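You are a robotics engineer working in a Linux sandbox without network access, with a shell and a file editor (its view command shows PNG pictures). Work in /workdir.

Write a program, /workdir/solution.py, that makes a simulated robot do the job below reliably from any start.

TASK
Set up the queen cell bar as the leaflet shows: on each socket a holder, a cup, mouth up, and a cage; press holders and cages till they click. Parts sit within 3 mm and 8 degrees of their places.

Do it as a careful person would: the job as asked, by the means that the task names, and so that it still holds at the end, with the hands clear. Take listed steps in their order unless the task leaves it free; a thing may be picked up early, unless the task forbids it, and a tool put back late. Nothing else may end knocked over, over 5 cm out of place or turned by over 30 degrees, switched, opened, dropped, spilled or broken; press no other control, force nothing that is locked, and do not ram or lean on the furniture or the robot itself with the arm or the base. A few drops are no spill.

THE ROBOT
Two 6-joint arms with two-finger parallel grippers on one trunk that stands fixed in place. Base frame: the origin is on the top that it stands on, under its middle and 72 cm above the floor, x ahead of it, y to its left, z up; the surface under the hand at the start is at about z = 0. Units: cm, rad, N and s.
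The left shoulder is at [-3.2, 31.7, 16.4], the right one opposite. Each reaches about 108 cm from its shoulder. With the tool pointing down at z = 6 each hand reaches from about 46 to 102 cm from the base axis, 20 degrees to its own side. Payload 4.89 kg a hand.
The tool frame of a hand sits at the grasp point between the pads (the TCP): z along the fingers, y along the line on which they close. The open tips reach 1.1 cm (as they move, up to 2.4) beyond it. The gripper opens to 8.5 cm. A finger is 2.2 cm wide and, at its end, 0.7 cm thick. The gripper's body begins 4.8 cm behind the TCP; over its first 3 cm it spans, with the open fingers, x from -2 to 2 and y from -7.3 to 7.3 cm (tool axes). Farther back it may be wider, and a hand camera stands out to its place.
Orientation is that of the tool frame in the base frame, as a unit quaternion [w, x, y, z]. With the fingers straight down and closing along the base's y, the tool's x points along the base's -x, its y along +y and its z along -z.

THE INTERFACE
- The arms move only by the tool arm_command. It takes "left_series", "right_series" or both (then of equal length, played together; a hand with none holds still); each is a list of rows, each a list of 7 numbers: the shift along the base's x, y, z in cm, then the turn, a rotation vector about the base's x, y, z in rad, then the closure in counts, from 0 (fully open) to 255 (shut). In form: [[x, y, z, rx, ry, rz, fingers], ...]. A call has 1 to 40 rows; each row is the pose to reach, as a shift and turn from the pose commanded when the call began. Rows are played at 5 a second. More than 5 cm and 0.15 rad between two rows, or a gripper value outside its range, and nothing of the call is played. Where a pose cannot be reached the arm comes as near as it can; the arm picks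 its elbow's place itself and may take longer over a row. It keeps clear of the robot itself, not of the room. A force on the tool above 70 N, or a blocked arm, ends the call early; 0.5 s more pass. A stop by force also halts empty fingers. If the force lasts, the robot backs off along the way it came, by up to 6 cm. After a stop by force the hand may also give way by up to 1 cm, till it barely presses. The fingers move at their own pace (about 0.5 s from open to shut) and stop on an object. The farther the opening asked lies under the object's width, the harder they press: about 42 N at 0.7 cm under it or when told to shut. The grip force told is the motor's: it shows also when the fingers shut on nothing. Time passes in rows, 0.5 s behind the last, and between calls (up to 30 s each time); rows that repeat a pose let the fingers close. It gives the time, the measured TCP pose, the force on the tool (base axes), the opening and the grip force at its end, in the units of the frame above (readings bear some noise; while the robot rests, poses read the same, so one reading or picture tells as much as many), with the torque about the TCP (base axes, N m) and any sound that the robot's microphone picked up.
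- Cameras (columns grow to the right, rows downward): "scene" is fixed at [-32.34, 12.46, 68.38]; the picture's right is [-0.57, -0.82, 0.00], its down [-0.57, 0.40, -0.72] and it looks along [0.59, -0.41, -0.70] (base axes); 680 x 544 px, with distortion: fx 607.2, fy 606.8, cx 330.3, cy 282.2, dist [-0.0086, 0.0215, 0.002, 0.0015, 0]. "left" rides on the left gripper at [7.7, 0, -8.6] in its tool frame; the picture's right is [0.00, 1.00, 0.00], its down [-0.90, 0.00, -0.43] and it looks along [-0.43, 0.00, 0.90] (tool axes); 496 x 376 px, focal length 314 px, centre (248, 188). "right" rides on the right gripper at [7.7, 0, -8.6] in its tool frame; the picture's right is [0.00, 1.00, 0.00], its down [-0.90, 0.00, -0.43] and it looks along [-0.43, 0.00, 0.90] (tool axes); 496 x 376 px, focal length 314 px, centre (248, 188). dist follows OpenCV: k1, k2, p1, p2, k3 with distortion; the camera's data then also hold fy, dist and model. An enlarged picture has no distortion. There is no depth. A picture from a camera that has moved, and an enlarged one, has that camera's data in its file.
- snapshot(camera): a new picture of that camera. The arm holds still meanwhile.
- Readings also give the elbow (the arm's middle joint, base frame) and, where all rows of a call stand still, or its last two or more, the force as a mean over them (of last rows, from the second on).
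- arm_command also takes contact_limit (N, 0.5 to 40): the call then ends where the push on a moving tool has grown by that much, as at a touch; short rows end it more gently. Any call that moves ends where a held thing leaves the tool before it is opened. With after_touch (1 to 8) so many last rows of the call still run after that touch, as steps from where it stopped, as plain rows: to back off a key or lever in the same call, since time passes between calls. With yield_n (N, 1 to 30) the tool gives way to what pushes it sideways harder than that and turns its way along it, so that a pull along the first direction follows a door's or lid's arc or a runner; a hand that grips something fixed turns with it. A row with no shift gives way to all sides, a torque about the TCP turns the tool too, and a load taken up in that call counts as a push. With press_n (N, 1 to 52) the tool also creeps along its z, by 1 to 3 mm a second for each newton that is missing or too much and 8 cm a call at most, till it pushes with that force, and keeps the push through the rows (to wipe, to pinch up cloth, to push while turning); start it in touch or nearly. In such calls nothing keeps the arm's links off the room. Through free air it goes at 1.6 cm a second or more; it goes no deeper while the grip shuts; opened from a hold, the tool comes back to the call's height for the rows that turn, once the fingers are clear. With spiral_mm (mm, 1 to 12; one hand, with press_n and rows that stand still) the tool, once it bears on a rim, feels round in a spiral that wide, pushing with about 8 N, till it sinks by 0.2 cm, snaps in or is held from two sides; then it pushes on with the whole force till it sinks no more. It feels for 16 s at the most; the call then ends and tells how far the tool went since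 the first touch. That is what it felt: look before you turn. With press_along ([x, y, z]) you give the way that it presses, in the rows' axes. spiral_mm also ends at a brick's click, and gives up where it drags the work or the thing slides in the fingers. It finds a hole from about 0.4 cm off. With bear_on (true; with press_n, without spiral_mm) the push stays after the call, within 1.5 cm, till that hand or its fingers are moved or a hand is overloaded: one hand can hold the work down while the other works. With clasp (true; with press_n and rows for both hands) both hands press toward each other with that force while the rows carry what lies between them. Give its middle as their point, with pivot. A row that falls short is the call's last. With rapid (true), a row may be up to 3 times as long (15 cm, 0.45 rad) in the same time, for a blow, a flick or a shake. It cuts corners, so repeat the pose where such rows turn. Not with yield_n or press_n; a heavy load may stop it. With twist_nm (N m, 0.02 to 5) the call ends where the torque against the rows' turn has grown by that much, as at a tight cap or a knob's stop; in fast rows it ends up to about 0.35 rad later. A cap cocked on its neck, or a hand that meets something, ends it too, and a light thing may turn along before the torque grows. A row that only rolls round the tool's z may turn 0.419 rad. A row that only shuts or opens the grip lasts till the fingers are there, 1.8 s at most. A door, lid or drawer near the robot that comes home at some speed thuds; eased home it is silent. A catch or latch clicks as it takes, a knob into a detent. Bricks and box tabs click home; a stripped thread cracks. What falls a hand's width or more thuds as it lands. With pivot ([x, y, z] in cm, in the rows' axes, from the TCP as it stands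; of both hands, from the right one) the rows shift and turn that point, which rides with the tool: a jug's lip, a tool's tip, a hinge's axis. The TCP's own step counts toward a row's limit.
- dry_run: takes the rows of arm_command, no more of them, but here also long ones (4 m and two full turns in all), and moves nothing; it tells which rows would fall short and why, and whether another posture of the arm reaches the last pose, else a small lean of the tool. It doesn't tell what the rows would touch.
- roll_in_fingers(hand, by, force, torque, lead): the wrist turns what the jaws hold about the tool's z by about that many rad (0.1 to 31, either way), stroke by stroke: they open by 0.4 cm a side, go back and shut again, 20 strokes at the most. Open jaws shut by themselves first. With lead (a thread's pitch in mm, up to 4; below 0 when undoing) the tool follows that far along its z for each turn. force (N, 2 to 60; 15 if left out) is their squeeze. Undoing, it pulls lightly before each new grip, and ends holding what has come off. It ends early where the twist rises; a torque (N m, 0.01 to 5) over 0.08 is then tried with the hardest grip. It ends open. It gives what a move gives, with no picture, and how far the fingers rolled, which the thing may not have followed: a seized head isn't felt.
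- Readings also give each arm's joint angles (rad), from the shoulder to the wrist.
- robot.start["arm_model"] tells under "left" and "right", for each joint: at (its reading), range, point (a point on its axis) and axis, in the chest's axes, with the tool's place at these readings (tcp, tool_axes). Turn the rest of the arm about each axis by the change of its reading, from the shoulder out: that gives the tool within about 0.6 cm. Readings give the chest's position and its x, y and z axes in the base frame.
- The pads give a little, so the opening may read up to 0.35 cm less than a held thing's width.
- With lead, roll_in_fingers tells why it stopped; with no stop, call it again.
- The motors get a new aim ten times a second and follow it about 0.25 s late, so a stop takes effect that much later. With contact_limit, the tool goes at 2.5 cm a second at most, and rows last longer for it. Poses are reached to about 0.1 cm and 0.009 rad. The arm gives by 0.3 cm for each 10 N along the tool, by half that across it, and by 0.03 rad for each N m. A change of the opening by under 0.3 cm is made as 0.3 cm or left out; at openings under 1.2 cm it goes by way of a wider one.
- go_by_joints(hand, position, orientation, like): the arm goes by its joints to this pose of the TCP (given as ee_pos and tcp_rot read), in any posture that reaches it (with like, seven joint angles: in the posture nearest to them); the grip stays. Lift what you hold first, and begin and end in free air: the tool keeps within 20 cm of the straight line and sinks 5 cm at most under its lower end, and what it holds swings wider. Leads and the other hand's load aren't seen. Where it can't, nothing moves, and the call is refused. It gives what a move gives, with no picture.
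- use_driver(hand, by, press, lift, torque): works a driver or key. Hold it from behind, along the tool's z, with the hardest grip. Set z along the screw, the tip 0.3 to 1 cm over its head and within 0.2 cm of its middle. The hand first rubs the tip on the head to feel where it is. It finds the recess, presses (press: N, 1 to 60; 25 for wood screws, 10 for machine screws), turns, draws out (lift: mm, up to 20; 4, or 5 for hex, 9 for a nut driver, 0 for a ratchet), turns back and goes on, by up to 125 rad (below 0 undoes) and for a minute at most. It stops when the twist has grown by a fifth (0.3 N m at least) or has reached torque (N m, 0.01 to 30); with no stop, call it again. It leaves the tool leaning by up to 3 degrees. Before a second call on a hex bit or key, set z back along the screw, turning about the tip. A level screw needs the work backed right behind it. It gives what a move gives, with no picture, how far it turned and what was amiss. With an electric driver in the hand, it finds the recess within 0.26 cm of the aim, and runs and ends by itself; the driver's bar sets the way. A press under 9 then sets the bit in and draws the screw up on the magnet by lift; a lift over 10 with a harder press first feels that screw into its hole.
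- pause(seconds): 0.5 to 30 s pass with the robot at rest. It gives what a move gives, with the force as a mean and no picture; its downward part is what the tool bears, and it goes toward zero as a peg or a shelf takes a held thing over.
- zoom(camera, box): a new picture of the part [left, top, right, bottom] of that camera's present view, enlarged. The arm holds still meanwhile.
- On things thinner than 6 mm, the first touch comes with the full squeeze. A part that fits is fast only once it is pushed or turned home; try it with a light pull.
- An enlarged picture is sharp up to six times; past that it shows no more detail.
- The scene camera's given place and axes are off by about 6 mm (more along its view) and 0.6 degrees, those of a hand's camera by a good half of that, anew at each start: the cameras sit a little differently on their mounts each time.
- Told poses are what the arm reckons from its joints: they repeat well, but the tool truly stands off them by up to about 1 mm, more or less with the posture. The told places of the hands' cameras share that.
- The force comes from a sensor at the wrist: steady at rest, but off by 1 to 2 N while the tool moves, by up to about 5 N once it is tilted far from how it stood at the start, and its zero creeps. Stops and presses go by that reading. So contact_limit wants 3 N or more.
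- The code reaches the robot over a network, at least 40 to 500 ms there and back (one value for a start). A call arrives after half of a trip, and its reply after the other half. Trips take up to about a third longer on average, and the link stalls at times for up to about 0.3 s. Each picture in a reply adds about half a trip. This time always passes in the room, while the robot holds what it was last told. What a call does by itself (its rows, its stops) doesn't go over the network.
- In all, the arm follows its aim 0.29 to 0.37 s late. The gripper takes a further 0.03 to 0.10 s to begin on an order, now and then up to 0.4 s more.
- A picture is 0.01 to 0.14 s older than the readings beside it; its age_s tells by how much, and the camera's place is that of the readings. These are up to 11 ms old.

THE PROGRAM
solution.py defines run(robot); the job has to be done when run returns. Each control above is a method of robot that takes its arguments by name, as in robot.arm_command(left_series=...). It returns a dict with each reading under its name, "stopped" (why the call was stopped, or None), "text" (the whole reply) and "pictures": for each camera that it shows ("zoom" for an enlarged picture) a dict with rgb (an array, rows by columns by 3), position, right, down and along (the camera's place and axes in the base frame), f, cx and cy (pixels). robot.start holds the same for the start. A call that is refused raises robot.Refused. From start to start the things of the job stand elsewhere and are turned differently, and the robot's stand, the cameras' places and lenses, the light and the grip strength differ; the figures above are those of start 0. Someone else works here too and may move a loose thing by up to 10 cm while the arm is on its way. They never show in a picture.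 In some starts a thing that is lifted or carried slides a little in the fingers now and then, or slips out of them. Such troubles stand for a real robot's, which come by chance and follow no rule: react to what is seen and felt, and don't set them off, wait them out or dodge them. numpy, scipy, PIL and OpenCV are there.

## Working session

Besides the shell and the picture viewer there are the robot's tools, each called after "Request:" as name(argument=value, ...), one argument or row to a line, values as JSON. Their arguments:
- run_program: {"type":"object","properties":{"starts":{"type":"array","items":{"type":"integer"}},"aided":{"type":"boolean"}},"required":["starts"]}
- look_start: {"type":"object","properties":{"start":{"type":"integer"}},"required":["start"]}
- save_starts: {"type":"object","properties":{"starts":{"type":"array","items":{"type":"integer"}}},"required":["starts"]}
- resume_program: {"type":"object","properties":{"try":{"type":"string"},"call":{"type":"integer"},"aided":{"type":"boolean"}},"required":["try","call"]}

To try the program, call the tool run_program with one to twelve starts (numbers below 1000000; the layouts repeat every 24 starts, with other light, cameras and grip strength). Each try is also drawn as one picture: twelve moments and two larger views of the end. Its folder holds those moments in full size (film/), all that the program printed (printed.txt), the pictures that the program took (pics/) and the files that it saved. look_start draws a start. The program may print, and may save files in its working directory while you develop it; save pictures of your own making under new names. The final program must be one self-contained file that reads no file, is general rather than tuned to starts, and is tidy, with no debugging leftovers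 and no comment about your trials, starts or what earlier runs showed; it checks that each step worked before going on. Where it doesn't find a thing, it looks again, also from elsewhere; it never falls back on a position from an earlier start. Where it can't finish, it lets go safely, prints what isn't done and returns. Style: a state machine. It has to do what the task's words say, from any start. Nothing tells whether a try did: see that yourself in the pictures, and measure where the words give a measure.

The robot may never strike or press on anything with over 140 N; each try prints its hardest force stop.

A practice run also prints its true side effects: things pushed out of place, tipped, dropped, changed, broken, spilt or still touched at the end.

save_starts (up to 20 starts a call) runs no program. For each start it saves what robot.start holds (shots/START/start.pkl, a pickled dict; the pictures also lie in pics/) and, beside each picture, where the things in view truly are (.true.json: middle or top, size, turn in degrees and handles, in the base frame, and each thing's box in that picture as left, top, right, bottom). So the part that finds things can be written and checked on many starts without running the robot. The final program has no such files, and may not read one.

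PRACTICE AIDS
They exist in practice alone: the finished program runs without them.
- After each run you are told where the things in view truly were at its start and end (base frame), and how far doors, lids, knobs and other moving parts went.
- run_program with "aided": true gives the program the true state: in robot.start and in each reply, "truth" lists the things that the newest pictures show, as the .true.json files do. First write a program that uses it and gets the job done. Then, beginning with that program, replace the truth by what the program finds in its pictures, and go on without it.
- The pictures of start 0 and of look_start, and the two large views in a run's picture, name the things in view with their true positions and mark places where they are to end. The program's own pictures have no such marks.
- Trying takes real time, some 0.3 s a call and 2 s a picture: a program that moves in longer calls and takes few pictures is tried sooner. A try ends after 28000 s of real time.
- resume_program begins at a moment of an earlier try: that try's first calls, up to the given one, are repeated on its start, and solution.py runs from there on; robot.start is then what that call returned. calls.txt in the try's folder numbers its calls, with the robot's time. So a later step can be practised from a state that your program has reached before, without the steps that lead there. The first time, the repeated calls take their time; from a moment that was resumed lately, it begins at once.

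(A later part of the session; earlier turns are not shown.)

```bash
cd /workdir && ls && wc -l src/* dbg.py && cat src/00_head.py src/10_room.py
```

```text
__pycache__
dbg.py
dev.py
ed.py
ex
lay.py
mk.sh
mont.py
pics
runs
shots
solution.py
src
start0
v
view.py
  158 src/00_head.py
  275 src/10_room.py
  222 src/20_plan.py
  371 src/30_vision.py
  110 src/40_hand.py
  444 src/50_job.py
   87 dbg.py
 1667 total
"""Sets up a queen cell bar: a holder on every socket, then the cups, then the cages.

The hand cameras find the things by their colours and measure them by fitting
their outlines. A model of the arms and the bench picks a hand, a grip and a
clear way for each part. A state machine (class Job) runs and checks the steps.
Lengths are in cm, angles in rad, forces in N; a pose is a 4 x 4 matrix.
"""
from dataclasses import dataclass, replace
from enum import Enum, auto

import cv2
import numpy as np
from scipy.optimize import least_squares
from scipy.spatial.transform import Rotation

UP = np.array([0.0, 0.0, 1.0])


# ------------------------------------------------------------------ the things

@dataclass(frozen=True)
class Kind:
    """A kind of part: a tube whose axis points up once it is mounted."""
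    name: str
    radius: float
    length: float
    bore: float     # radius of its mouth
    seat: float     # height of its lower end when it is home
    entry: float    # height of its lower end when it meets what is on the socket
    bare: float     # length of its lower end that the fingers have to leave free
    squeeze: float  # how far under its width the fingers are told to close
    clicks: bool


HOLDER = Kind("holder", 0.9, 2.0, 0.63, seat=3.7, entry=4.5, bare=0.55, squeeze=0.8, clicks=True)
CUP = Kind("cup", 0.6, 1.6, 0.475, seat=5.0, entry=5.7, bare=0.7, squeeze=0.3, clicks=False)
CAGE = Kind("cage", 1.35, 6.6, 1.1, seat=2.9, entry=6.6, bare=2.2, squeeze=0.8, clicks=True)
STEPS = (HOLDER, CUP, CAGE)

SOCKETS = (-9.0, -3.0, 3.0, 9.0)  # along the bar, from its middle
BAR_HALF_WIDTH, BAR_TOP = 1.4, 2.6
PLATE_HALF_LENGTH, PLATE_TOP, PEG_TOP = 1.59, 2.88, 4.5
CRADLE = (17.6, 4.0, 1.2)  # half length, half width, height
BAR_BLOCKS = (  # middle along the bar, half length, half width, height
    (0.0, *CRADLE), (0.0, 17.0, 1.4, 2.9),
    (-12.8, 1.9, 2.5, 3.0), (12.8, 1.9, 2.5, 3.0),
    (-14.4, 0.5, 1.4, 7.2), (14.4, 0.5, 1.4, 7.2))
BENCH = (-56.0, -33.0), (56.0, 44.0)  # the bench that the cradle is screwed to, in the bar's frame
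WALL_BEHIND_BAR = 50.0
LEAFLET_HALF_WIDTH, LEAFLET_DEPTH, LEAFLET_HEIGHT = 21.0, 19.3, 26.5
LEAFLET_SLOPE = np.radians(62)


@dataclass(eq=False)
class Part:
    """A part: its middle and its axis, which points to the end that goes on top."""
    kind: Kind
    centre: np.ndarray
    axis: np.ndarray
    known: bool = False  # whether it has been seen which end is which
    failures: float = 0

    def along(self, height):
        """The point of the axis that lies so far from the lower end."""
        return self.centre + np.multiply.outer(height - self.kind.length / 2, self.axis)

    def ring(self, height, radius, angles, toward=(0.48, 0.6, 0.64)):
        """Points around the axis; the angles count from the side that faces the given way."""
        side = unit(np.cross(self.axis, toward))
        return self.along(height) + radius * swing(np.cross(side, self.axis), side, angles)

    def hull(self, margin=0.0):
        angles = np.linspace(0, 2 * np.pi, 16, endpoint=False)
        return np.vstack([self.ring(height, self.kind.radius + margin, angles)
                          for height in (-margin, self.kind.length + margin)])

    def moved(self, pose):
        return replace(self, centre=place(pose, self.centre), axis=pose[:3, :3] @ self.axis)

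    @property
    def lying(self):
        return abs(self.axis[2]) < 0.7


# -------------------------------------------------------------------- geometry

def norm(vectors):
    return np.sqrt(dot(vectors, vectors))


def dot(a, b):
    return np.einsum("...i,...i->...", a, b)


def unit(vectors):
    return vectors / np.maximum(norm(vectors), 1e-9)[..., None]


def level(yaw):
    """The level unit vector with this bearing."""
    return np.stack([np.cos(yaw), np.sin(yaw), np.zeros_like(yaw)], -1)


def bearing(vector):
    return np.arctan2(vector[..., 1], vector[..., 0])


def swing(first, second, angle):
    """The vector that has turned by this angle from the first toward the second."""
    angle = np.asarray(angle)[..., None]
    return np.cos(angle) * first + np.sin(angle) * second


def make_pose(axes, position):
    shape = np.broadcast_shapes(np.shape(axes)[:-2], np.shape(position)[:-1])
    pose = np.tile(np.eye(4), shape + (1, 1))
    pose[..., :3, :3], pose[..., :3, 3] = axes, position
    return pose


def flat_pose(x, y, yaw):
    return make_pose(Rotation.from_rotvec(yaw * UP).as_matrix(), [x, y, 0.0])


def small_pose(shift_and_turn):
    return make_pose(Rotation.from_rotvec(shift_and_turn[3:]).as_matrix(), shift_and_turn[:3])


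def shifted(pose, shift):
    return make_pose(pose[..., :3, :3], pose[..., :3, 3] + shift)


def place(pose, points):
    """Points that are given in the frame of a pose, in the frame around it."""
    return np.asarray(points) @ pose[:3, :3].T + pose[:3, 3]


def local(pose, points):
    return (points - pose[:3, 3]) @ pose[:3, :3]


def difference(poses, origin):
    """Shifts and rotation vectors that lead from the origin to the poses."""
    turn = Rotation.from_matrix(poses[..., :3, :3] @ origin[:3, :3].T).as_rotvec()
    return np.concatenate([poses[..., :3, 3] - origin[:3, 3], turn], -1)


def tool_axes(yaw, tilt):
    """A tool whose jaws close level. Its camera is on the side of the bearing
    yaw, and the fingers swing from straight down toward that side by tilt."""
    side = level(np.asarray(yaw, float))
    x, z = swing(side, UP, tilt), swing(-UP, side, tilt)
    return np.stack([x, np.cross(z, x), z], -1)


def grid(*values):
    """Every combination of the values, one in each row."""
    return np.stack(np.meshgrid(*values, indexing="ij"), -1).reshape(-1, len(values)).astype(float)


# ------------------------------------------------------- the arms and the room

UPPER_ARM, FOREARM, SIDE_OFFSET, WRIST_LINK, WRIST_TO_TCP = 42.5, 39.2, 13.4, 10.0, 24.2
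PAD_HALF_WIDTH, PAD_TIP, PAD_LENGTH = 1.1, 2.42, 3.75
FULL_OPENING = 8.52
TRAVEL_FLOOR = 3.0  # on their way the hands stay above whatever lies about
LEVERS = np.array([70.0, 70.0, 50.0, 28.0, 26.0, 10.0])  # cm that a rad of each joint moves the hand


class Arm:
    """Kinematics of an arm, for the posture with the elbow up and the wrist ahead."""

    def __init__(self, name, start):
        model = start["arm_model"][name]
        self.name, self.side = name, 1.0 if name == "left" else -1.0
        self.base = np.add(model["point"][0], start["chest position"])
        self.limits = np.delete(model["range"], 2, 0) + [0.08, -0.08]
        self.limits[2, 0] = 0.35
        self.limits[4] = 0.35, np.pi - 0.35
        self.joints = np.delete(start[name + "_joint angles"], 2)

    def skeleton(self, joints):
        """Inward direction, elbow, forearm's end, wrist direction and tool pose."""
        turn, lift, bend, pitch, lean, roll = np.moveaxis(joints, -1, 0)
        ahead = level(-self.side * turn)
        inward = self.side * np.cross(ahead, UP)
        elbow = self.base + UPPER_ARM * swing(UP, ahead, lift)
        end = elbow + FOREARM * swing(UP, ahead, lift + bend)
        link = swing(ahead, -UP, lift + bend - pitch)
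        z = swing(inward, swing(-UP, -ahead, lift + bend - pitch), lean)
        x = swing(-link, self.side * np.cross(z, link), roll)
        tcp = end + SIDE_OFFSET * inward + WRIST_LINK * link + WRIST_TO_TCP * z
        return inward, elbow, end, link, make_pose(np.stack([x, np.cross(z, x), z], -1), tcp)

    def forward(self, joints):
        return self.skeleton(joints)[-1]

    def solve(self, poses):
        """Joint angles for tool poses; NaN where a pose is out of reach."""
        x, z = poses[..., :3, 0], poses[..., :3, 2]
        wrist = poses[..., :3, 3] - WRIST_TO_TCP * z - self.base
        with np.errstate(invalid="ignore"):
            heading = bearing(wrist) + self.side * np.arcsin(SIDE_OFFSET / norm(wrist[..., :2]))
            ahead = level(heading)
            lean = np.arccos(self.side * dot(z, np.cross(ahead, UP)))
            droop = np.arctan2(-dot(z, ahead), -z[..., 2])
            link = swing(ahead, -UP, droop)
            end = wrist - WRIST_LINK * link
            out, high = dot(end, ahead), end[..., 2]
            bend = np.arccos((out ** 2 + high ** 2 - UPPER_ARM ** 2 - FOREARM ** 2)
                             / (2 * UPPER_ARM * FOREARM))
        lift = np.arctan2(out, high) - np.arctan2(FOREARM * np.sin(bend),
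                                                  UPPER_ARM + FOREARM * np.cos(bend))
        roll = np.arctan2(self.side * dot(x, np.cross(z, link)), -dot(x, link))
        joints = np.stack([-self.side * heading, lift, bend, lift + bend - droop, lean, roll], -1)
        allowed = ((joints > self.limits[:, 0]) & (joints < self.limits[:, 1])).all(-1)
        return np.where(allowed[..., None], joints, np.nan)

    def limbs(self, joints):
        """Capsules (end, end, radius): shoulder, upper arm, elbow, forearm, three wrist joints."""
        inward, elbow, end, link, tool = self.skeleton(joints)
        side, wrist = SIDE_OFFSET * inward, end + SIDE_OFFSET * inward + WRIST_LINK * link
        return [(self.base + 0 * inward, self.base + 16 * inward, 6.6),
                (self.base + side, elbow + side, 5.2),
                (elbow - inward, elbow + 16 * inward, 6.8),
                (elbow, end, 4.6),
                (end - 3 * inward, end + side, 4.6),
                (end + side - 3.5 * link, wrist, 4.6),
                (wrist - 3.5 * tool[..., :3, 2], wrist + 9 * tool[..., :3, 2], 4.4)]


def hand_balls(opening):
    """Balls (x, y, z, radius in the tool frame) that fill the gripper and its camera."""
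    half = opening / 2
    tip = PAD_TIP - 0.1 * (half - 0.6) ** 2
    finger = [(x, half + 0.35, tip - back, 0.35)
              for x in (-0.75, 0.0, 0.75) for back in (0.35, 1.1, 1.9, 2.8)]
    finger += [(0.0, half + 0.75, tip - back, 0.65) for back in (1.15, 2.1, 3.1)]
    finger += [(x, y, z, 0.9) for x in (-0.7, 0.7) for y, z in (
        (half + 0.9, tip - 4.3), (half + 2.4, tip - 5.0), (half / 2 + 4.3, tip - 7.2),
        (6.1, tip - 9.4))]
    finger += [(0.0, half / 2 + 0.8, -4.6, 1.9), (0.0, 2.2, -7.6, 2.2), (0.0, 2.8, -10.8, 1.3),
               (2.4, 1.4, -10.8, 1.3), (-4.3, 0.9, -9.3, 1.5), (-4.3, 0.9, -11.0, 1.5)]
    middle = [(0.0, 0.0, -12.6, 4.0), (5.5, 0.0, -11.3, 1.2), (8.3, 0.0, -9.85, 2.2)]
    return np.vstack([finger, np.multiply(finger, (1, -1, 1, 1)), middle])


def part_balls(part):
    inset = min(part.kind.radius, part.kind.length / 2)
    centres = part.along(np.linspace(inset, part.kind.length - inset, 4))
    return np.column_stack([centres, np.full(4, 1.2 * part.kind.radius)])


def to_capsule(points, start, end, radius):
    start = np.asarray(start)[..., None, :]
    span = np.asarray(end)[..., None, :] - start
    share = np.clip(dot(points - start, span) / dot(span, span), 0, 1)
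    return norm(points - start - share[..., None] * span) - radius


def to_corner(*excesses):
    """Distance to a body, from how far a point is beyond each of its square-set faces."""
    excess = np.stack(np.broadcast_arrays(*excesses), -1)
    return norm(np.maximum(excess, 0)) + np.minimum(excess.max(-1), 0)


def to_column(points, foot, radius, height):
    return to_corner(norm(points[..., :2] - foot[:2]) - radius, points[..., 2] - height)


def to_part(points, part):
    offset = points - part.centre
    height = offset @ part.axis
    return to_corner(norm(offset - height[..., None] * part.axis) - part.kind.radius,
                     abs(height) - part.kind.length / 2)


class Room:
    """What is known of the bench, and how much room it leaves the arms."""

    def __init__(self, arms):
        self.arms = arms
        self.bar = None      # pose: x along the bar, y toward the wall
        self.leaflet = None  # pose: the middle of its lower edge, y toward its back
        self.bulky = []      # (foot, radius, height) of other things on the bench
        self.loose = []
        self.mounted = [0] * len(SOCKETS)  # how many parts each socket has

    def socket(self, index, height=0.0):
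        return place(self.bar, [SOCKETS[index], 0.0, height])

    def seated(self, index, kind):
        return Part(kind, self.socket(index, kind.seat + kind.length / 2), UP, known=True)

    def mounted_parts(self):
        return [self.seated(index, kind) for index, count in enumerate(self.mounted) for kind in STEPS[:count]]

    def missing(self, kind):
        """How many parts of this kind are neither mounted nor known to lie about."""
        return len(SOCKETS) - sum(part.kind is kind for part in self.loose + self.mounted_parts())

    def on_bench(self, points):
        spots = local(self.bar, points)[..., :2]
        return ((spots > BENCH[0]) & (spots < BENCH[1])).all(-1)

    def bar_corners(self, margin):
        return [place(self.bar, grid(*[(-half - margin, half + margin) for half in (length, width)],
                                     (0, height)) + (middle, 0, 0))
                for middle, length, width, height in BAR_BLOCKS + ((0.0, 10.0, 0.6, PEG_TOP),)]

    def floors(self, point):
        """The heights at which a part near this point may rest."""
        along, across, _ = abs(local(self.bar, point))
        return [0.0] + [height for length, width, height in (CRADLE, (14.0, BAR_HALF_WIDTH, BAR_TOP))
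                        if along < length + 0.5 and across < width + 0.5]

    def other(self, arm):
        return next(each for each in self.arms if each is not arm)

    def to_furniture(self, points):
        """Room between points and the large fixed things, less a margin for each."""
        x, y, z = np.moveaxis(points, -1, 0)
        gaps = [to_column(points, np.zeros(2), 5.0, 4.5) - 1.1,
                to_column(points, np.zeros(2), 4.6, 9.0) - 0.6,
                to_corner(abs(x) - 7.6, abs(y) - 2.7, abs(z - 10.0) - 1.2) - 0.7,
                to_corner(np.hypot(x + 7.0, y) - 3.7, abs(z - 10.5) - 1.7) - 0.7,
                to_capsule(points, (-0.8, 0.0, 11.0), (-19.0, 0.0, 102.0), 2.0) - 1.0]
        for arm in self.arms:
            gaps += [to_column(points, arm.base, 7.6, 3.5) - 1.1,
                     to_column(points, arm.base, 6.3, 23.0) - 1.5]
        if self.leaflet is not None:
            across, back, _ = np.moveaxis(local(self.leaflet, points), -1, 0)
            face = z * np.cos(LEAFLET_SLOPE) - back * np.sin(LEAFLET_SLOPE)
            profile = np.maximum(np.maximum(face, back - LEAFLET_DEPTH), z - LEAFLET_HEIGHT)
            gaps.append(to_corner(abs(across) - LEAFLET_HALF_WIDTH, profile) - 1.2)
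        if self.bar is not None:
            gaps.append(WALL_BEHIND_BAR - local(self.bar, points)[..., 1])
        gaps += [to_column(points, *thing) - 1.5 for thing in self.bulky]
        return np.min(gaps, 0)

    def to_work(self, points, skip=None):
        """Room between points and the bar and the parts; skip is a part or a socket's index."""
        gaps = [to_part(points, part) - 0.25 for part in self.loose if part is not skip]
        if self.bar is not None:
            x, y, z = np.moveaxis(local(self.bar, points), -1, 0)
            gaps += [to_corner(abs(x - middle) - length, abs(y) - width, z - height) - 0.25
                     for middle, length, width, height in BAR_BLOCKS]
            for index, count in enumerate(self.mounted):
                if index != skip:
                    top = STEPS[count - 1].seat + STEPS[count - 1].length if count else PEG_TOP
                    radius = CAGE.radius if count == len(STEPS) else 1.1
                    gaps.append(to_column(points, self.socket(index), radius, top) - 0.25)
        return np.min(gaps, 0) if gaps else np.full(points.shape[:-1], np.inf)

    def clearance(self, arm, joints, opening, held=None, skip=None, floor=0.0):
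        """Least room around an arm in each posture; below zero it may touch something."""
        joints = np.atleast_2d(joints)
        result = np.full(len(joints), -np.inf)
        reached = ~np.isnan(joints[:, 0])
        if not reached.any():
            return result
        tool, limbs = arm.forward(joints[reached]), arm.limbs(joints[reached])
        balls = hand_balls(opening)
        if held is not None:
            balls = np.vstack([balls, part_balls(held)])
        groups = [(balls[:, :3] @ tool[:, :3, :3].swapaxes(1, 2) + tool[:, None, :3, 3], balls[:, 3])]
        for (start, end, radius), count in zip(limbs[:0:-1], (4, 4, 4, 8, 4, 7)):
            groups.append((np.linspace(end, start, count, axis=1), np.full(count, radius)))
        points = np.concatenate([group[0] for group in groups], 1)[:, :-2]
        radii = np.concatenate([group[1] for group in groups])[:-2]
        gaps = self.to_furniture(points)
        other = self.other(arm)
        other_limbs, other_tool = other.limbs(other.joints), other.forward(other.joints)
        other_limbs.append((place(other_tool, [0, 0, -4]), place(other_tool, [2, 0, -10]), 8.5))
        for limb in other_limbs:
            gaps = np.minimum(gaps, to_capsule(points, *limb) - 1.5)
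        hand, wrist = len(balls), len(balls) + 8
        for limb, count in zip(limbs, (wrist, wrist, wrist, hand)):
            gaps[:, :count] = np.minimum(gaps[:, :count], to_capsule(points[:, :count], *limb) - 1.3)
        low = points[..., 2] - radii < 13.0
        gaps[low] = np.minimum(gaps[low], self.to_work(points[low], skip))
        to_floor = np.where(radii > 1.0, points[..., 2] - 0.5, np.inf)
        gaps = np.minimum(gaps, points[..., 2] - floor if floor else to_floor)
        result[reached] = (gaps - radii).min(1)
        return result

    def in_sight(self, eyes, targets, arm=None, joints=None):
        """Whether nothing large is between eyes and targets, with the arm in these postures."""
        shares = np.linspace(0, 1, 17)[:, None] ** 1.4
        points = (1 - shares) * targets[..., None, :] + shares * eyes[..., None, :]
        gaps = self.to_furniture(points)
        for each in self.arms:
            for limb in each.limbs(joints if each is arm else each.joints)[:4]:
                gaps = np.minimum(gaps, to_capsule(points, *limb) - 0.5)
        return (gaps > 0).all(-1)

    def route(self, arm, goal, opening, held=None, floor=TRAVEL_FLOOR):
        """A clear way to the goal, as closely spaced joint angles, or None."""
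        def room_at(joints):
            return self.clearance(arm, joints, opening, held, floor=floor)

        def stretch(start, end):
            return np.linspace(start, end, int(norm((end - start) * LEVERS) / 1.2) + 2)

        def raised(joints, rise, lean=0.0):
            return arm.solve(shifted(arm.forward(joints), rise * (UP + lean))) if rise else joints

        def way_through(*stops):
            if np.isnan(stops).any():
                return None
            stops = [arm.joints, *stops, goal]
            way = np.vstack([stretch(a, b) for a, b in zip(stops, stops[1:])])
            need = np.minimum(1.5, np.min(
                [gap - 0.25 + 0.08 * norm((way - end) * LEVERS) for end, gap in ends], 0))
            clear = all((room_at(way[::step]) >= need[::step]).all() for step in (6, 1))
            return way if clear else None

        ends = [(end, min(room_at(end)[0], 0.7)) for end in (arm.joints, goal)]
        for first, last in ((0, 0), (4, 0), (0, 4), (4, 4), (9, 4), (4, 9), (9, 9), (16, 16), (28, 28)):
            way = way_through(raised(arm.joints, first), raised(goal, last))
            if way is not None:
                return way
        chance = np.random.default_rng(0)
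        for spread in np.linspace(0.15, 0.8, 120):
            via = (arm.joints + goal) / 2 + chance.normal(0, spread, 6) - (0, spread / 2, 0, 0, 0, 0)
            via = np.clip(via, *arm.limits.T)
            if room_at(via)[0] > 1.5:
                first, last = (raised(end, chance.choice((0, 4, 9)), chance.normal(0, spread, 3))
                               for end in (arm.joints, goal))
                way = way_through(first, via, last)
                if way is not None:
                    return way
        return None
```

```bash
cd /workdir && cat src/20_plan.py src/40_hand.py
```

```text
# ------------------------------------------------------------- choosing a grip

HOVER = 5.0          # the hand looks at a part from so far before its grip
OVER_SOCKET = 1.0    # and at a socket with the part so far above what is on it
LEANS = np.radians([-58, 46])  # how the tool may be tilted while it mounts a part


@dataclass
class Grip:
    """A way to take a loose part, and where the part then goes."""
    arm: Arm
    part: Part
    pose: np.ndarray = None
    approach: np.ndarray = None  # from the grip to the pose that the hand comes from
    opening: float = FULL_OPENING
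    cost: float = 0.0
    socket: int = None           # None: the part is put down again, for a better grip
    target: np.ndarray = None


def pad_cover(part, poses):
    """Where along a part's axis the pads begin, and how much of it they cover."""
    heights = np.linspace(0, part.kind.length, 67)
    points = (part.along(heights) - poses[:, None, :3, 3]) @ poses[:, :3, :3]
    inside = ((abs(points[..., 0]) < PAD_HALF_WIDTH) & (points[..., 2] < PAD_TIP)
              & (points[..., 2] > PAD_TIP - PAD_LENGTH))
    return heights[inside.argmax(1)], inside.sum(1) * heights[1]


def grip_poses(part):
    """Tool poses that have the part between the pads, with their tilts."""
    kind = part.kind
    if part.lying:
        reach = kind.length / 2 - 0.2
        yaw, tilt, station = grid(bearing(part.axis) + np.array([0, np.pi]),
                                  np.radians([-30, -15, 0, 15, 33, 39, 45, 51, 57, 62]),
                                  np.linspace(-reach, reach, 11)).T
        lowest = part.centre[2] - kind.radius + 0.22
    else:
        yaw, tilt, station = grid(np.radians(np.arange(0, 360, 15)),
                                  np.radians([-35, -25, -12, 0, 12, 25, 35, 45]), [0]).T
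        lowest = (part.centre[2] - kind.length / 2 + max(kind.bare, kind.length - 2.8)
                  + 0.05 - 0.12 * (tilt != 0))
    axes = tool_axes(yaw, tilt)
    pinch = np.stack([-0.6 * np.clip(tilt / 0.6, -1, 1), 0 * tilt, 0 * tilt + PAD_TIP - 0.45], -1)
    position = part.centre + station[:, None] * part.axis - np.einsum("nij,nj->ni", axes, pinch)
    position[:, 2] = lowest + PAD_TIP * np.cos(tilt) + PAD_HALF_WIDTH * abs(np.sin(tilt))
    return make_pose(axes, position), tilt


def lean_of(axis):
    """The tilt at which a tool holds upright a part that has this axis in its frame."""
    return np.arctan2(axis[..., 0], -axis[..., 2])


def tightness(clearance):
    """A cost that grows as room runs out."""
    return np.where(clearance > 0, 1.2 * np.maximum(1.5 - clearance, 0) ** 2, np.inf)


def travel(arm, joints, start=None):
    start = arm.joints if start is None else start
    return np.nan_to_num(abs(joints - start).max(-1), nan=np.inf, posinf=np.inf)


def clear_grips(room, arm, part, poses, costs):
    """The grips among these poses that the arm has room for, best first."""
    grips = []
    joints = arm.solve(poses)
    for slack, extra in ((1.5, 0.0), (0.8, 1.0)):
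        opening = 2 * part.kind.radius + slack
        gap = room.clearance(arm, joints, opening, skip=part)
        free = np.flatnonzero(gap > 0)
        for backward in (0.0, 1.0):
            approach = UP - backward * poses[free, :3, 2]
            approach *= HOVER / approach[:, 2:]
            least = np.min([gap[free]] + [
                room.clearance(arm, arm.solve(shifted(poses[free], share * approach)),
                               opening, skip=part) for share in (0.4, 1.0)], 0)
            cost = costs[free] + extra + 0.3 * backward + tightness(least) + 0.2 * travel(arm, joints[free])
            grips += [Grip(arm, part, poses[i], way, opening, value)
                      for i, way, value in zip(free, approach, cost) if np.isfinite(value)]
    return sorted(grips, key=lambda grip: grip.cost)


def holding_poses(held, axes, point):
    """Tool poses with these axes that bring the held part's lower end to the point."""
    return make_pose(axes, point - axes @ held.along(0.0))


def best_mounting(room, arm, held, sockets, start=None):
    """Cost, socket and tool pose of the best way to mount a held part."""
    kind = held.kind
    turns = np.radians([0, -15, 15, -30, 30, -45, 45])
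    side, turn = grid([-np.pi / 2, np.pi / 2], turns).T
    axes = tool_axes(bearing(room.bar[:3, 0]) + side + turn, lean_of(held.axis) + 0 * turn)
    best = np.inf, None, None
    for socket in sockets:
        poses = holding_poses(held, axes, room.socket(socket, kind.seat))
        rises = (-0.3, kind.entry - kind.seat + OVER_SOCKET, HOVER + 1.0)
        joints = [arm.solve(shifted(poses, rise * UP)) for rise in rises]
        gap = room.clearance(arm, np.vstack(joints), 2 * kind.radius + 1.0, skip=socket)
        cost = tightness(gap.reshape(3, -1).min(0)) + 1.5 * abs(turn) + 0.2 * travel(arm, joints[0], start)
        if cost.min() < best[0] - 0.5:
            best = cost.min(), socket, poses[cost.argmin()]
    return best


def direct_grip(room, arm, part, sockets):
    """The best grip in which this arm can take the part straight to a socket, or None."""
    kind = part.kind
    poses, _ = grip_poses(part)
    begin, cover = pad_cover(part, poses)
    lean = lean_of(part.axis @ poses[:, :3, :3])
    wanted = min(kind.length - kind.bare - 0.1, 2.1)
    usable = ((lean > LEANS[0]) & (lean < LEANS[1])
              & (begin > kind.bare - 0.1) & (cover > 0.7 * wanted))
    if not part.lying:
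        costs = 3.0 * abs(lean) + 1.0 * np.maximum(lean, 0)
    elif kind is CAGE:
        costs = 3.0 * abs(lean + np.pi / 4) + 0.5 * abs(begin - kind.length / 2)
    else:
        costs = 6.0 * abs(lean) + 3.0 * abs(begin - kind.bare - 0.1)
    best, tried = None, {}
    for grip in clear_grips(room, arm, part, poses[usable], costs[usable]):
        if best is not None and grip.cost + 0.3 > best.cost or len(tried) > 8:
            break
        held = part.moved(np.linalg.inv(grip.pose))
        key = round(float(lean_of(held.axis)), 2)
        if key not in tried:
            tried[key] = cost, socket, target = best_mounting(room, arm, held, sockets, arm.solve(grip.pose))
            if socket is not None and (best is None or grip.cost + cost < best.cost):
                best = replace(grip, cost=grip.cost + cost, socket=socket, target=target)
    return best


def resting_poses(held, axes, spot):
    """Tool poses with these axes that put the held part down on the bench at the spot."""
    centre, axis = axes @ held.centre, axes @ held.axis
    slope = np.minimum(abs(axis[:, 2]), 1.0)
    under_part = held.kind.length / 2 * slope + held.kind.radius * np.sqrt(1 - slope ** 2) - centre[:, 2]
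    under_pads = PAD_HALF_WIDTH * abs(axes[:, 2, 0]) - PAD_TIP * axes[:, 2, 2]
    position = spot - centre
    position[:, 2] = np.maximum(under_part + 0.03, under_pads + 0.2)
    return make_pose(axes, position)


def resting_places(room, arm, held, tilt, near, skip=None):
    """Yields tool poses that put a held part down in the open, the nearest first."""
    spots = place(room.bar, grid(np.arange(-30, 31, 6), np.arange(-20, 21, 4), [0]))
    space = np.minimum(room.to_work(spots + UP, skip), room.to_furniture(spots + UP) - 3.0)
    order = np.argsort(norm(spots - near) - 4.0 * np.minimum(space, 8.0))
    yaws = np.radians(np.arange(0, 360, 30))
    for spot in spots[order[space[order] > 4.5]][:14]:
        poses = resting_poses(held, tool_axes(yaws, tilt + 0 * yaws), spot)
        joints = [arm.solve(shifted(poses, rise * UP)) for rise in (0.0, HOVER)]
        gap = room.clearance(arm, np.vstack(joints), 2 * held.kind.radius + 1.5, skip=skip)
        yield from poses[gap.reshape(2, -1).min(0) > 0.3]


def relay_grip(room, arm, part, sockets):
    """A grip and a place to put the part down such that it can be mounted from there, or None."""
    poses, tilts = grip_poses(part)
    begin, cover = pad_cover(part, poses)
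    overturned = not part.lying and part.axis[2] < 0
    usable = (cover > min(0.4 * part.kind.length, 1.4)) & (tilts < -0.5 if overturned else True)
    costs = 2.0 * abs(tilts) + 0.5 * abs(begin + cover / 2 - part.kind.length / 2)
    for grip in clear_grips(room, arm, part, poses[usable], costs[usable])[:1]:
        held = part.moved(np.linalg.inv(grip.pose))
        tilt = lean_of(grip.pose[2, :3]) + overturned * np.pi / 2
        best = None
        for count, target in enumerate(resting_places(room, arm, held, tilt, part.centre, part)):
            later = Room(room.arms)
            vars(later).update(vars(room), loose=[each for each in room.loose if each is not part])
            for taker in room.arms if count > 20 else [arm]:
                sequel = with_other_at_rest(later, taker, direct_grip, held.moved(target), sockets)
                if sequel is not None and (best is None or sequel.cost < best[0]):
                    best = sequel.cost, target
            if best is not None and count >= 11 or count > 60:
                break
        if best is not None:
            return replace(grip, cost=grip.cost + best[0], target=best[1])
    return None


def rest_posture(room, arm):
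    """Raised, and turned outward as far as the wall allows, so that the shoulder is out of the way."""
    turns = np.arange(0.7, -2.65, -0.05)
    postures = np.array([(turn, -0.2, 0.95, 0.75, np.pi / 2, 0.0) for turn in turns])
    if room.bar is None:
        return np.r_[arm.joints[0], postures[0, 1:]]
    _, _, end, link, _ = arm.skeleton(postures)
    free = local(room.bar, end + WRIST_LINK * link)[:, 1] < WALL_BEHIND_BAR - 10.0
    return postures[-1 if free.all() else max(free.argmin() - 1, 0)]


def with_other_at_rest(room, arm, planner, *arguments):
    """Plans for an arm as if the other one had already made way."""
    other = room.other(arm)
    joints, other.joints = other.joints, rest_posture(room, other)
    try:
        return planner(room, arm, *arguments)
    finally:
        other.joints = joints


def viewing_posture(room, arm, mount, target, distance, directions, tolerance):
    """Cost and joint angles of a view of the target from about one of these directions."""
    yaw, tilt = grid(np.radians(np.arange(0, 360, 15)), np.radians(np.arange(-30, 76, 10))).T
    axes = tool_axes(yaw, tilt)
    poses = make_pose(axes, target - axes @ place(mount, (0.0, -0.12 * distance, distance)))
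    eyes, joints = (poses @ mount)[:, :3, 3], arm.solve(poses)
    off = np.arccos(np.minimum(unit(eyes - target) @ np.transpose(directions), 1)).min(1) / tolerance
    usable = (off < 1) & room.in_sight(eyes, target, arm, joints)
    if not usable.any():
        return np.inf, None
    gap = np.minimum(*(room.clearance(arm, joints[usable], opening, floor=TRAVEL_FLOOR)
                       for opening in (2.0, FULL_OPENING)))
    cost = tightness(gap - 0.5) + travel(arm, joints[usable]) + 1.5 * off[usable]
    return cost.min(), joints[usable][cost.argmin()]


# ------------------------------------------------------------------- the hands

ROW_SHIFT, ROW_TURN, CALL_ROWS, CALL_TURN = 4.5, 0.135, 38, 2.7
COUNTS_PER_CM = 29.94


class Interrupted(Exception):
    """A move through free air has ended early or has fallen short."""


def camera_pose(data):
    axes = np.column_stack([data["right"], data["down"], data["along"]])
    return make_pose(Rotation.from_matrix(axes).as_matrix(), data["position"])


class Hand:
    """One arm with its gripper, force sensor and camera."""

    def __init__(self, robot, name):
        self.robot, self.name, self.arm = robot, name, Arm(name, robot.start)
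        self.opening = FULL_OPENING  # what the fingers were last told
        self.held = None             # the part between them, in the tool frame
        self.clicked = False
        self.read(robot.start)
        self.lens = robot.start["pictures"][name]
        self.told_mount = np.linalg.inv(self.pose) @ camera_pose(self.lens)
        self.mount = self.told_mount
        self.bench_colour = np.zeros(3)

    def read(self, reply):
        turn = Rotation.from_quat(np.roll(reply[self.name + "_tcp_rot"], -1))
        self.pose = make_pose(turn.as_matrix(), reply[self.name + "_ee_pos"])
        self.force = np.array(reply[self.name + "_ft_force"])
        self.width = reply[self.name + "_width"]
        self.clicked |= "snap" in str(reply.get("heard"))
        joints = self.arm.solve(self.pose)
        told = np.delete(reply[self.name + "_joint angles"], 2)
        self.arm.joints = joints if abs(joints - told).max() < 0.2 else told

    def play(self, moves, opening=None, **options):
        """Plays shifts and turns from the commanded pose, then sets the opening; tells of a stop."""
        openings = [self.opening] * len(moves) + [self.opening if opening is None else opening]
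        counts = np.clip(np.round((FULL_OPENING - np.array(openings)) * COUNTS_PER_CM), 0, 255)
        rows = [[*map(float, move), int(count)] for move, count in zip([*moves, moves[-1]], counts)]
        reply = self.robot.arm_command(**{self.name + "_series": rows}, **options)
        self.read(reply)
        if not reply["stopped"]:
            self.opening = openings[-1]
        return reply["stopped"]

    def set_opening(self, opening):
        self.play([np.zeros(6)], opening)

    def nudge(self, shift):
        """Shifts the commanded pose, whatever the tool bears on."""
        return self.play([np.r_[shift, 0, 0, 0]])

    def glide(self, pose, step=2.0, opening=None, **options):
        """Goes straight to a pose that is near."""
        move = difference(pose, self.pose)
        count = min(int(max(norm(move[:3]) / step, norm(move[3:]) / ROW_TURN)) + 1, CALL_ROWS)
        return self.play(np.linspace(0, move, count + 1)[1:], opening, **options)

    def follow(self, way, opening=None):
        """Goes through free air along joint angles, easing in and out."""
        poses = self.arm.forward(way)
        turns = Rotation.from_matrix(poses[1:, :3, :3] @ poses[:-1, :3, :3].swapaxes(1, 2))
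        efforts = np.maximum(norm(np.diff(poses[:, :3, 3], axis=0)) / ROW_SHIFT,
                             turns.magnitude() / ROW_TURN)
        count = int(efforts.sum()) + 3
        pace = np.minimum(3, np.minimum(np.arange(1, count + 1), np.arange(count, 0, -1)))
        marks = np.cumsum(pace) / pace.sum() * efforts.sum()
        poses = self.arm.forward(np.column_stack(
            [np.interp(marks, np.r_[0, np.cumsum(efforts)], joint) for joint in way.T]))
        origin = self.pose
        while len(poses):
            moves = difference(poses[:CALL_ROWS], origin)
            moves = moves[np.maximum.accumulate(norm(moves[:, 3:])) < CALL_TURN]
            stopped = self.play(moves, opening if len(moves) == len(poses) else None)
            origin, poses = poses[len(moves) - 1], poses[len(moves):]
            if stopped or norm(origin[:3, 3] - self.pose[:3, 3]) > 1.5:
                raise Interrupted(stopped or "the arm fell short")

    def shoot(self, points=None, screened=True):
        """A new picture, enlarged around the points if any are given."""
        if points is None:
            data = self.robot.snapshot(camera=self.name)["pictures"][self.name]
        else:
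            whole = Picture(self.lens, self.pose @ self.mount)
            pixels = whole.pixels(np.reshape(points, (-1, 3)))
            half = whole.size * np.clip((np.ptp(pixels, axis=0) / whole.size).max(), 1 / 6, 0.98) / 2
            middle = np.clip((pixels.min(0) + pixels.max(0)) / 2, half, whole.size - half)
            box = [float(value) for value in (*(middle - half), *(middle + half))]
            data = self.robot.zoom(camera=self.name, box=box)["pictures"]["zoom"]
        self.pose = camera_pose(data) @ np.linalg.inv(self.told_mount)
        balls = hand_balls(self.width)
        balls = balls[balls[:, 2] > -7.0] if screened else balls[:0]
        screens = np.column_stack([place(self.pose, balls[:, :3]), balls[:, 3]])
        return Picture(data, self.pose @ self.mount, screens, self.bench_colour)

    def calibrate(self):
        """Finds how the camera truly sits, from its view of the open fingers."""
        pictures = [self.shoot(place(self.pose, grid((-1.3, 1.3), (3.7 * side, 5.5 * side), (-3.2, 2.0))), False)
                    for side in (-1, 1)]
        seeming, found = find_pads(pictures, self.pose)
        if found > 0.85:
            self.mount = np.linalg.inv(seeming) @ self.pose @ self.mount
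        return found > 0.85
```

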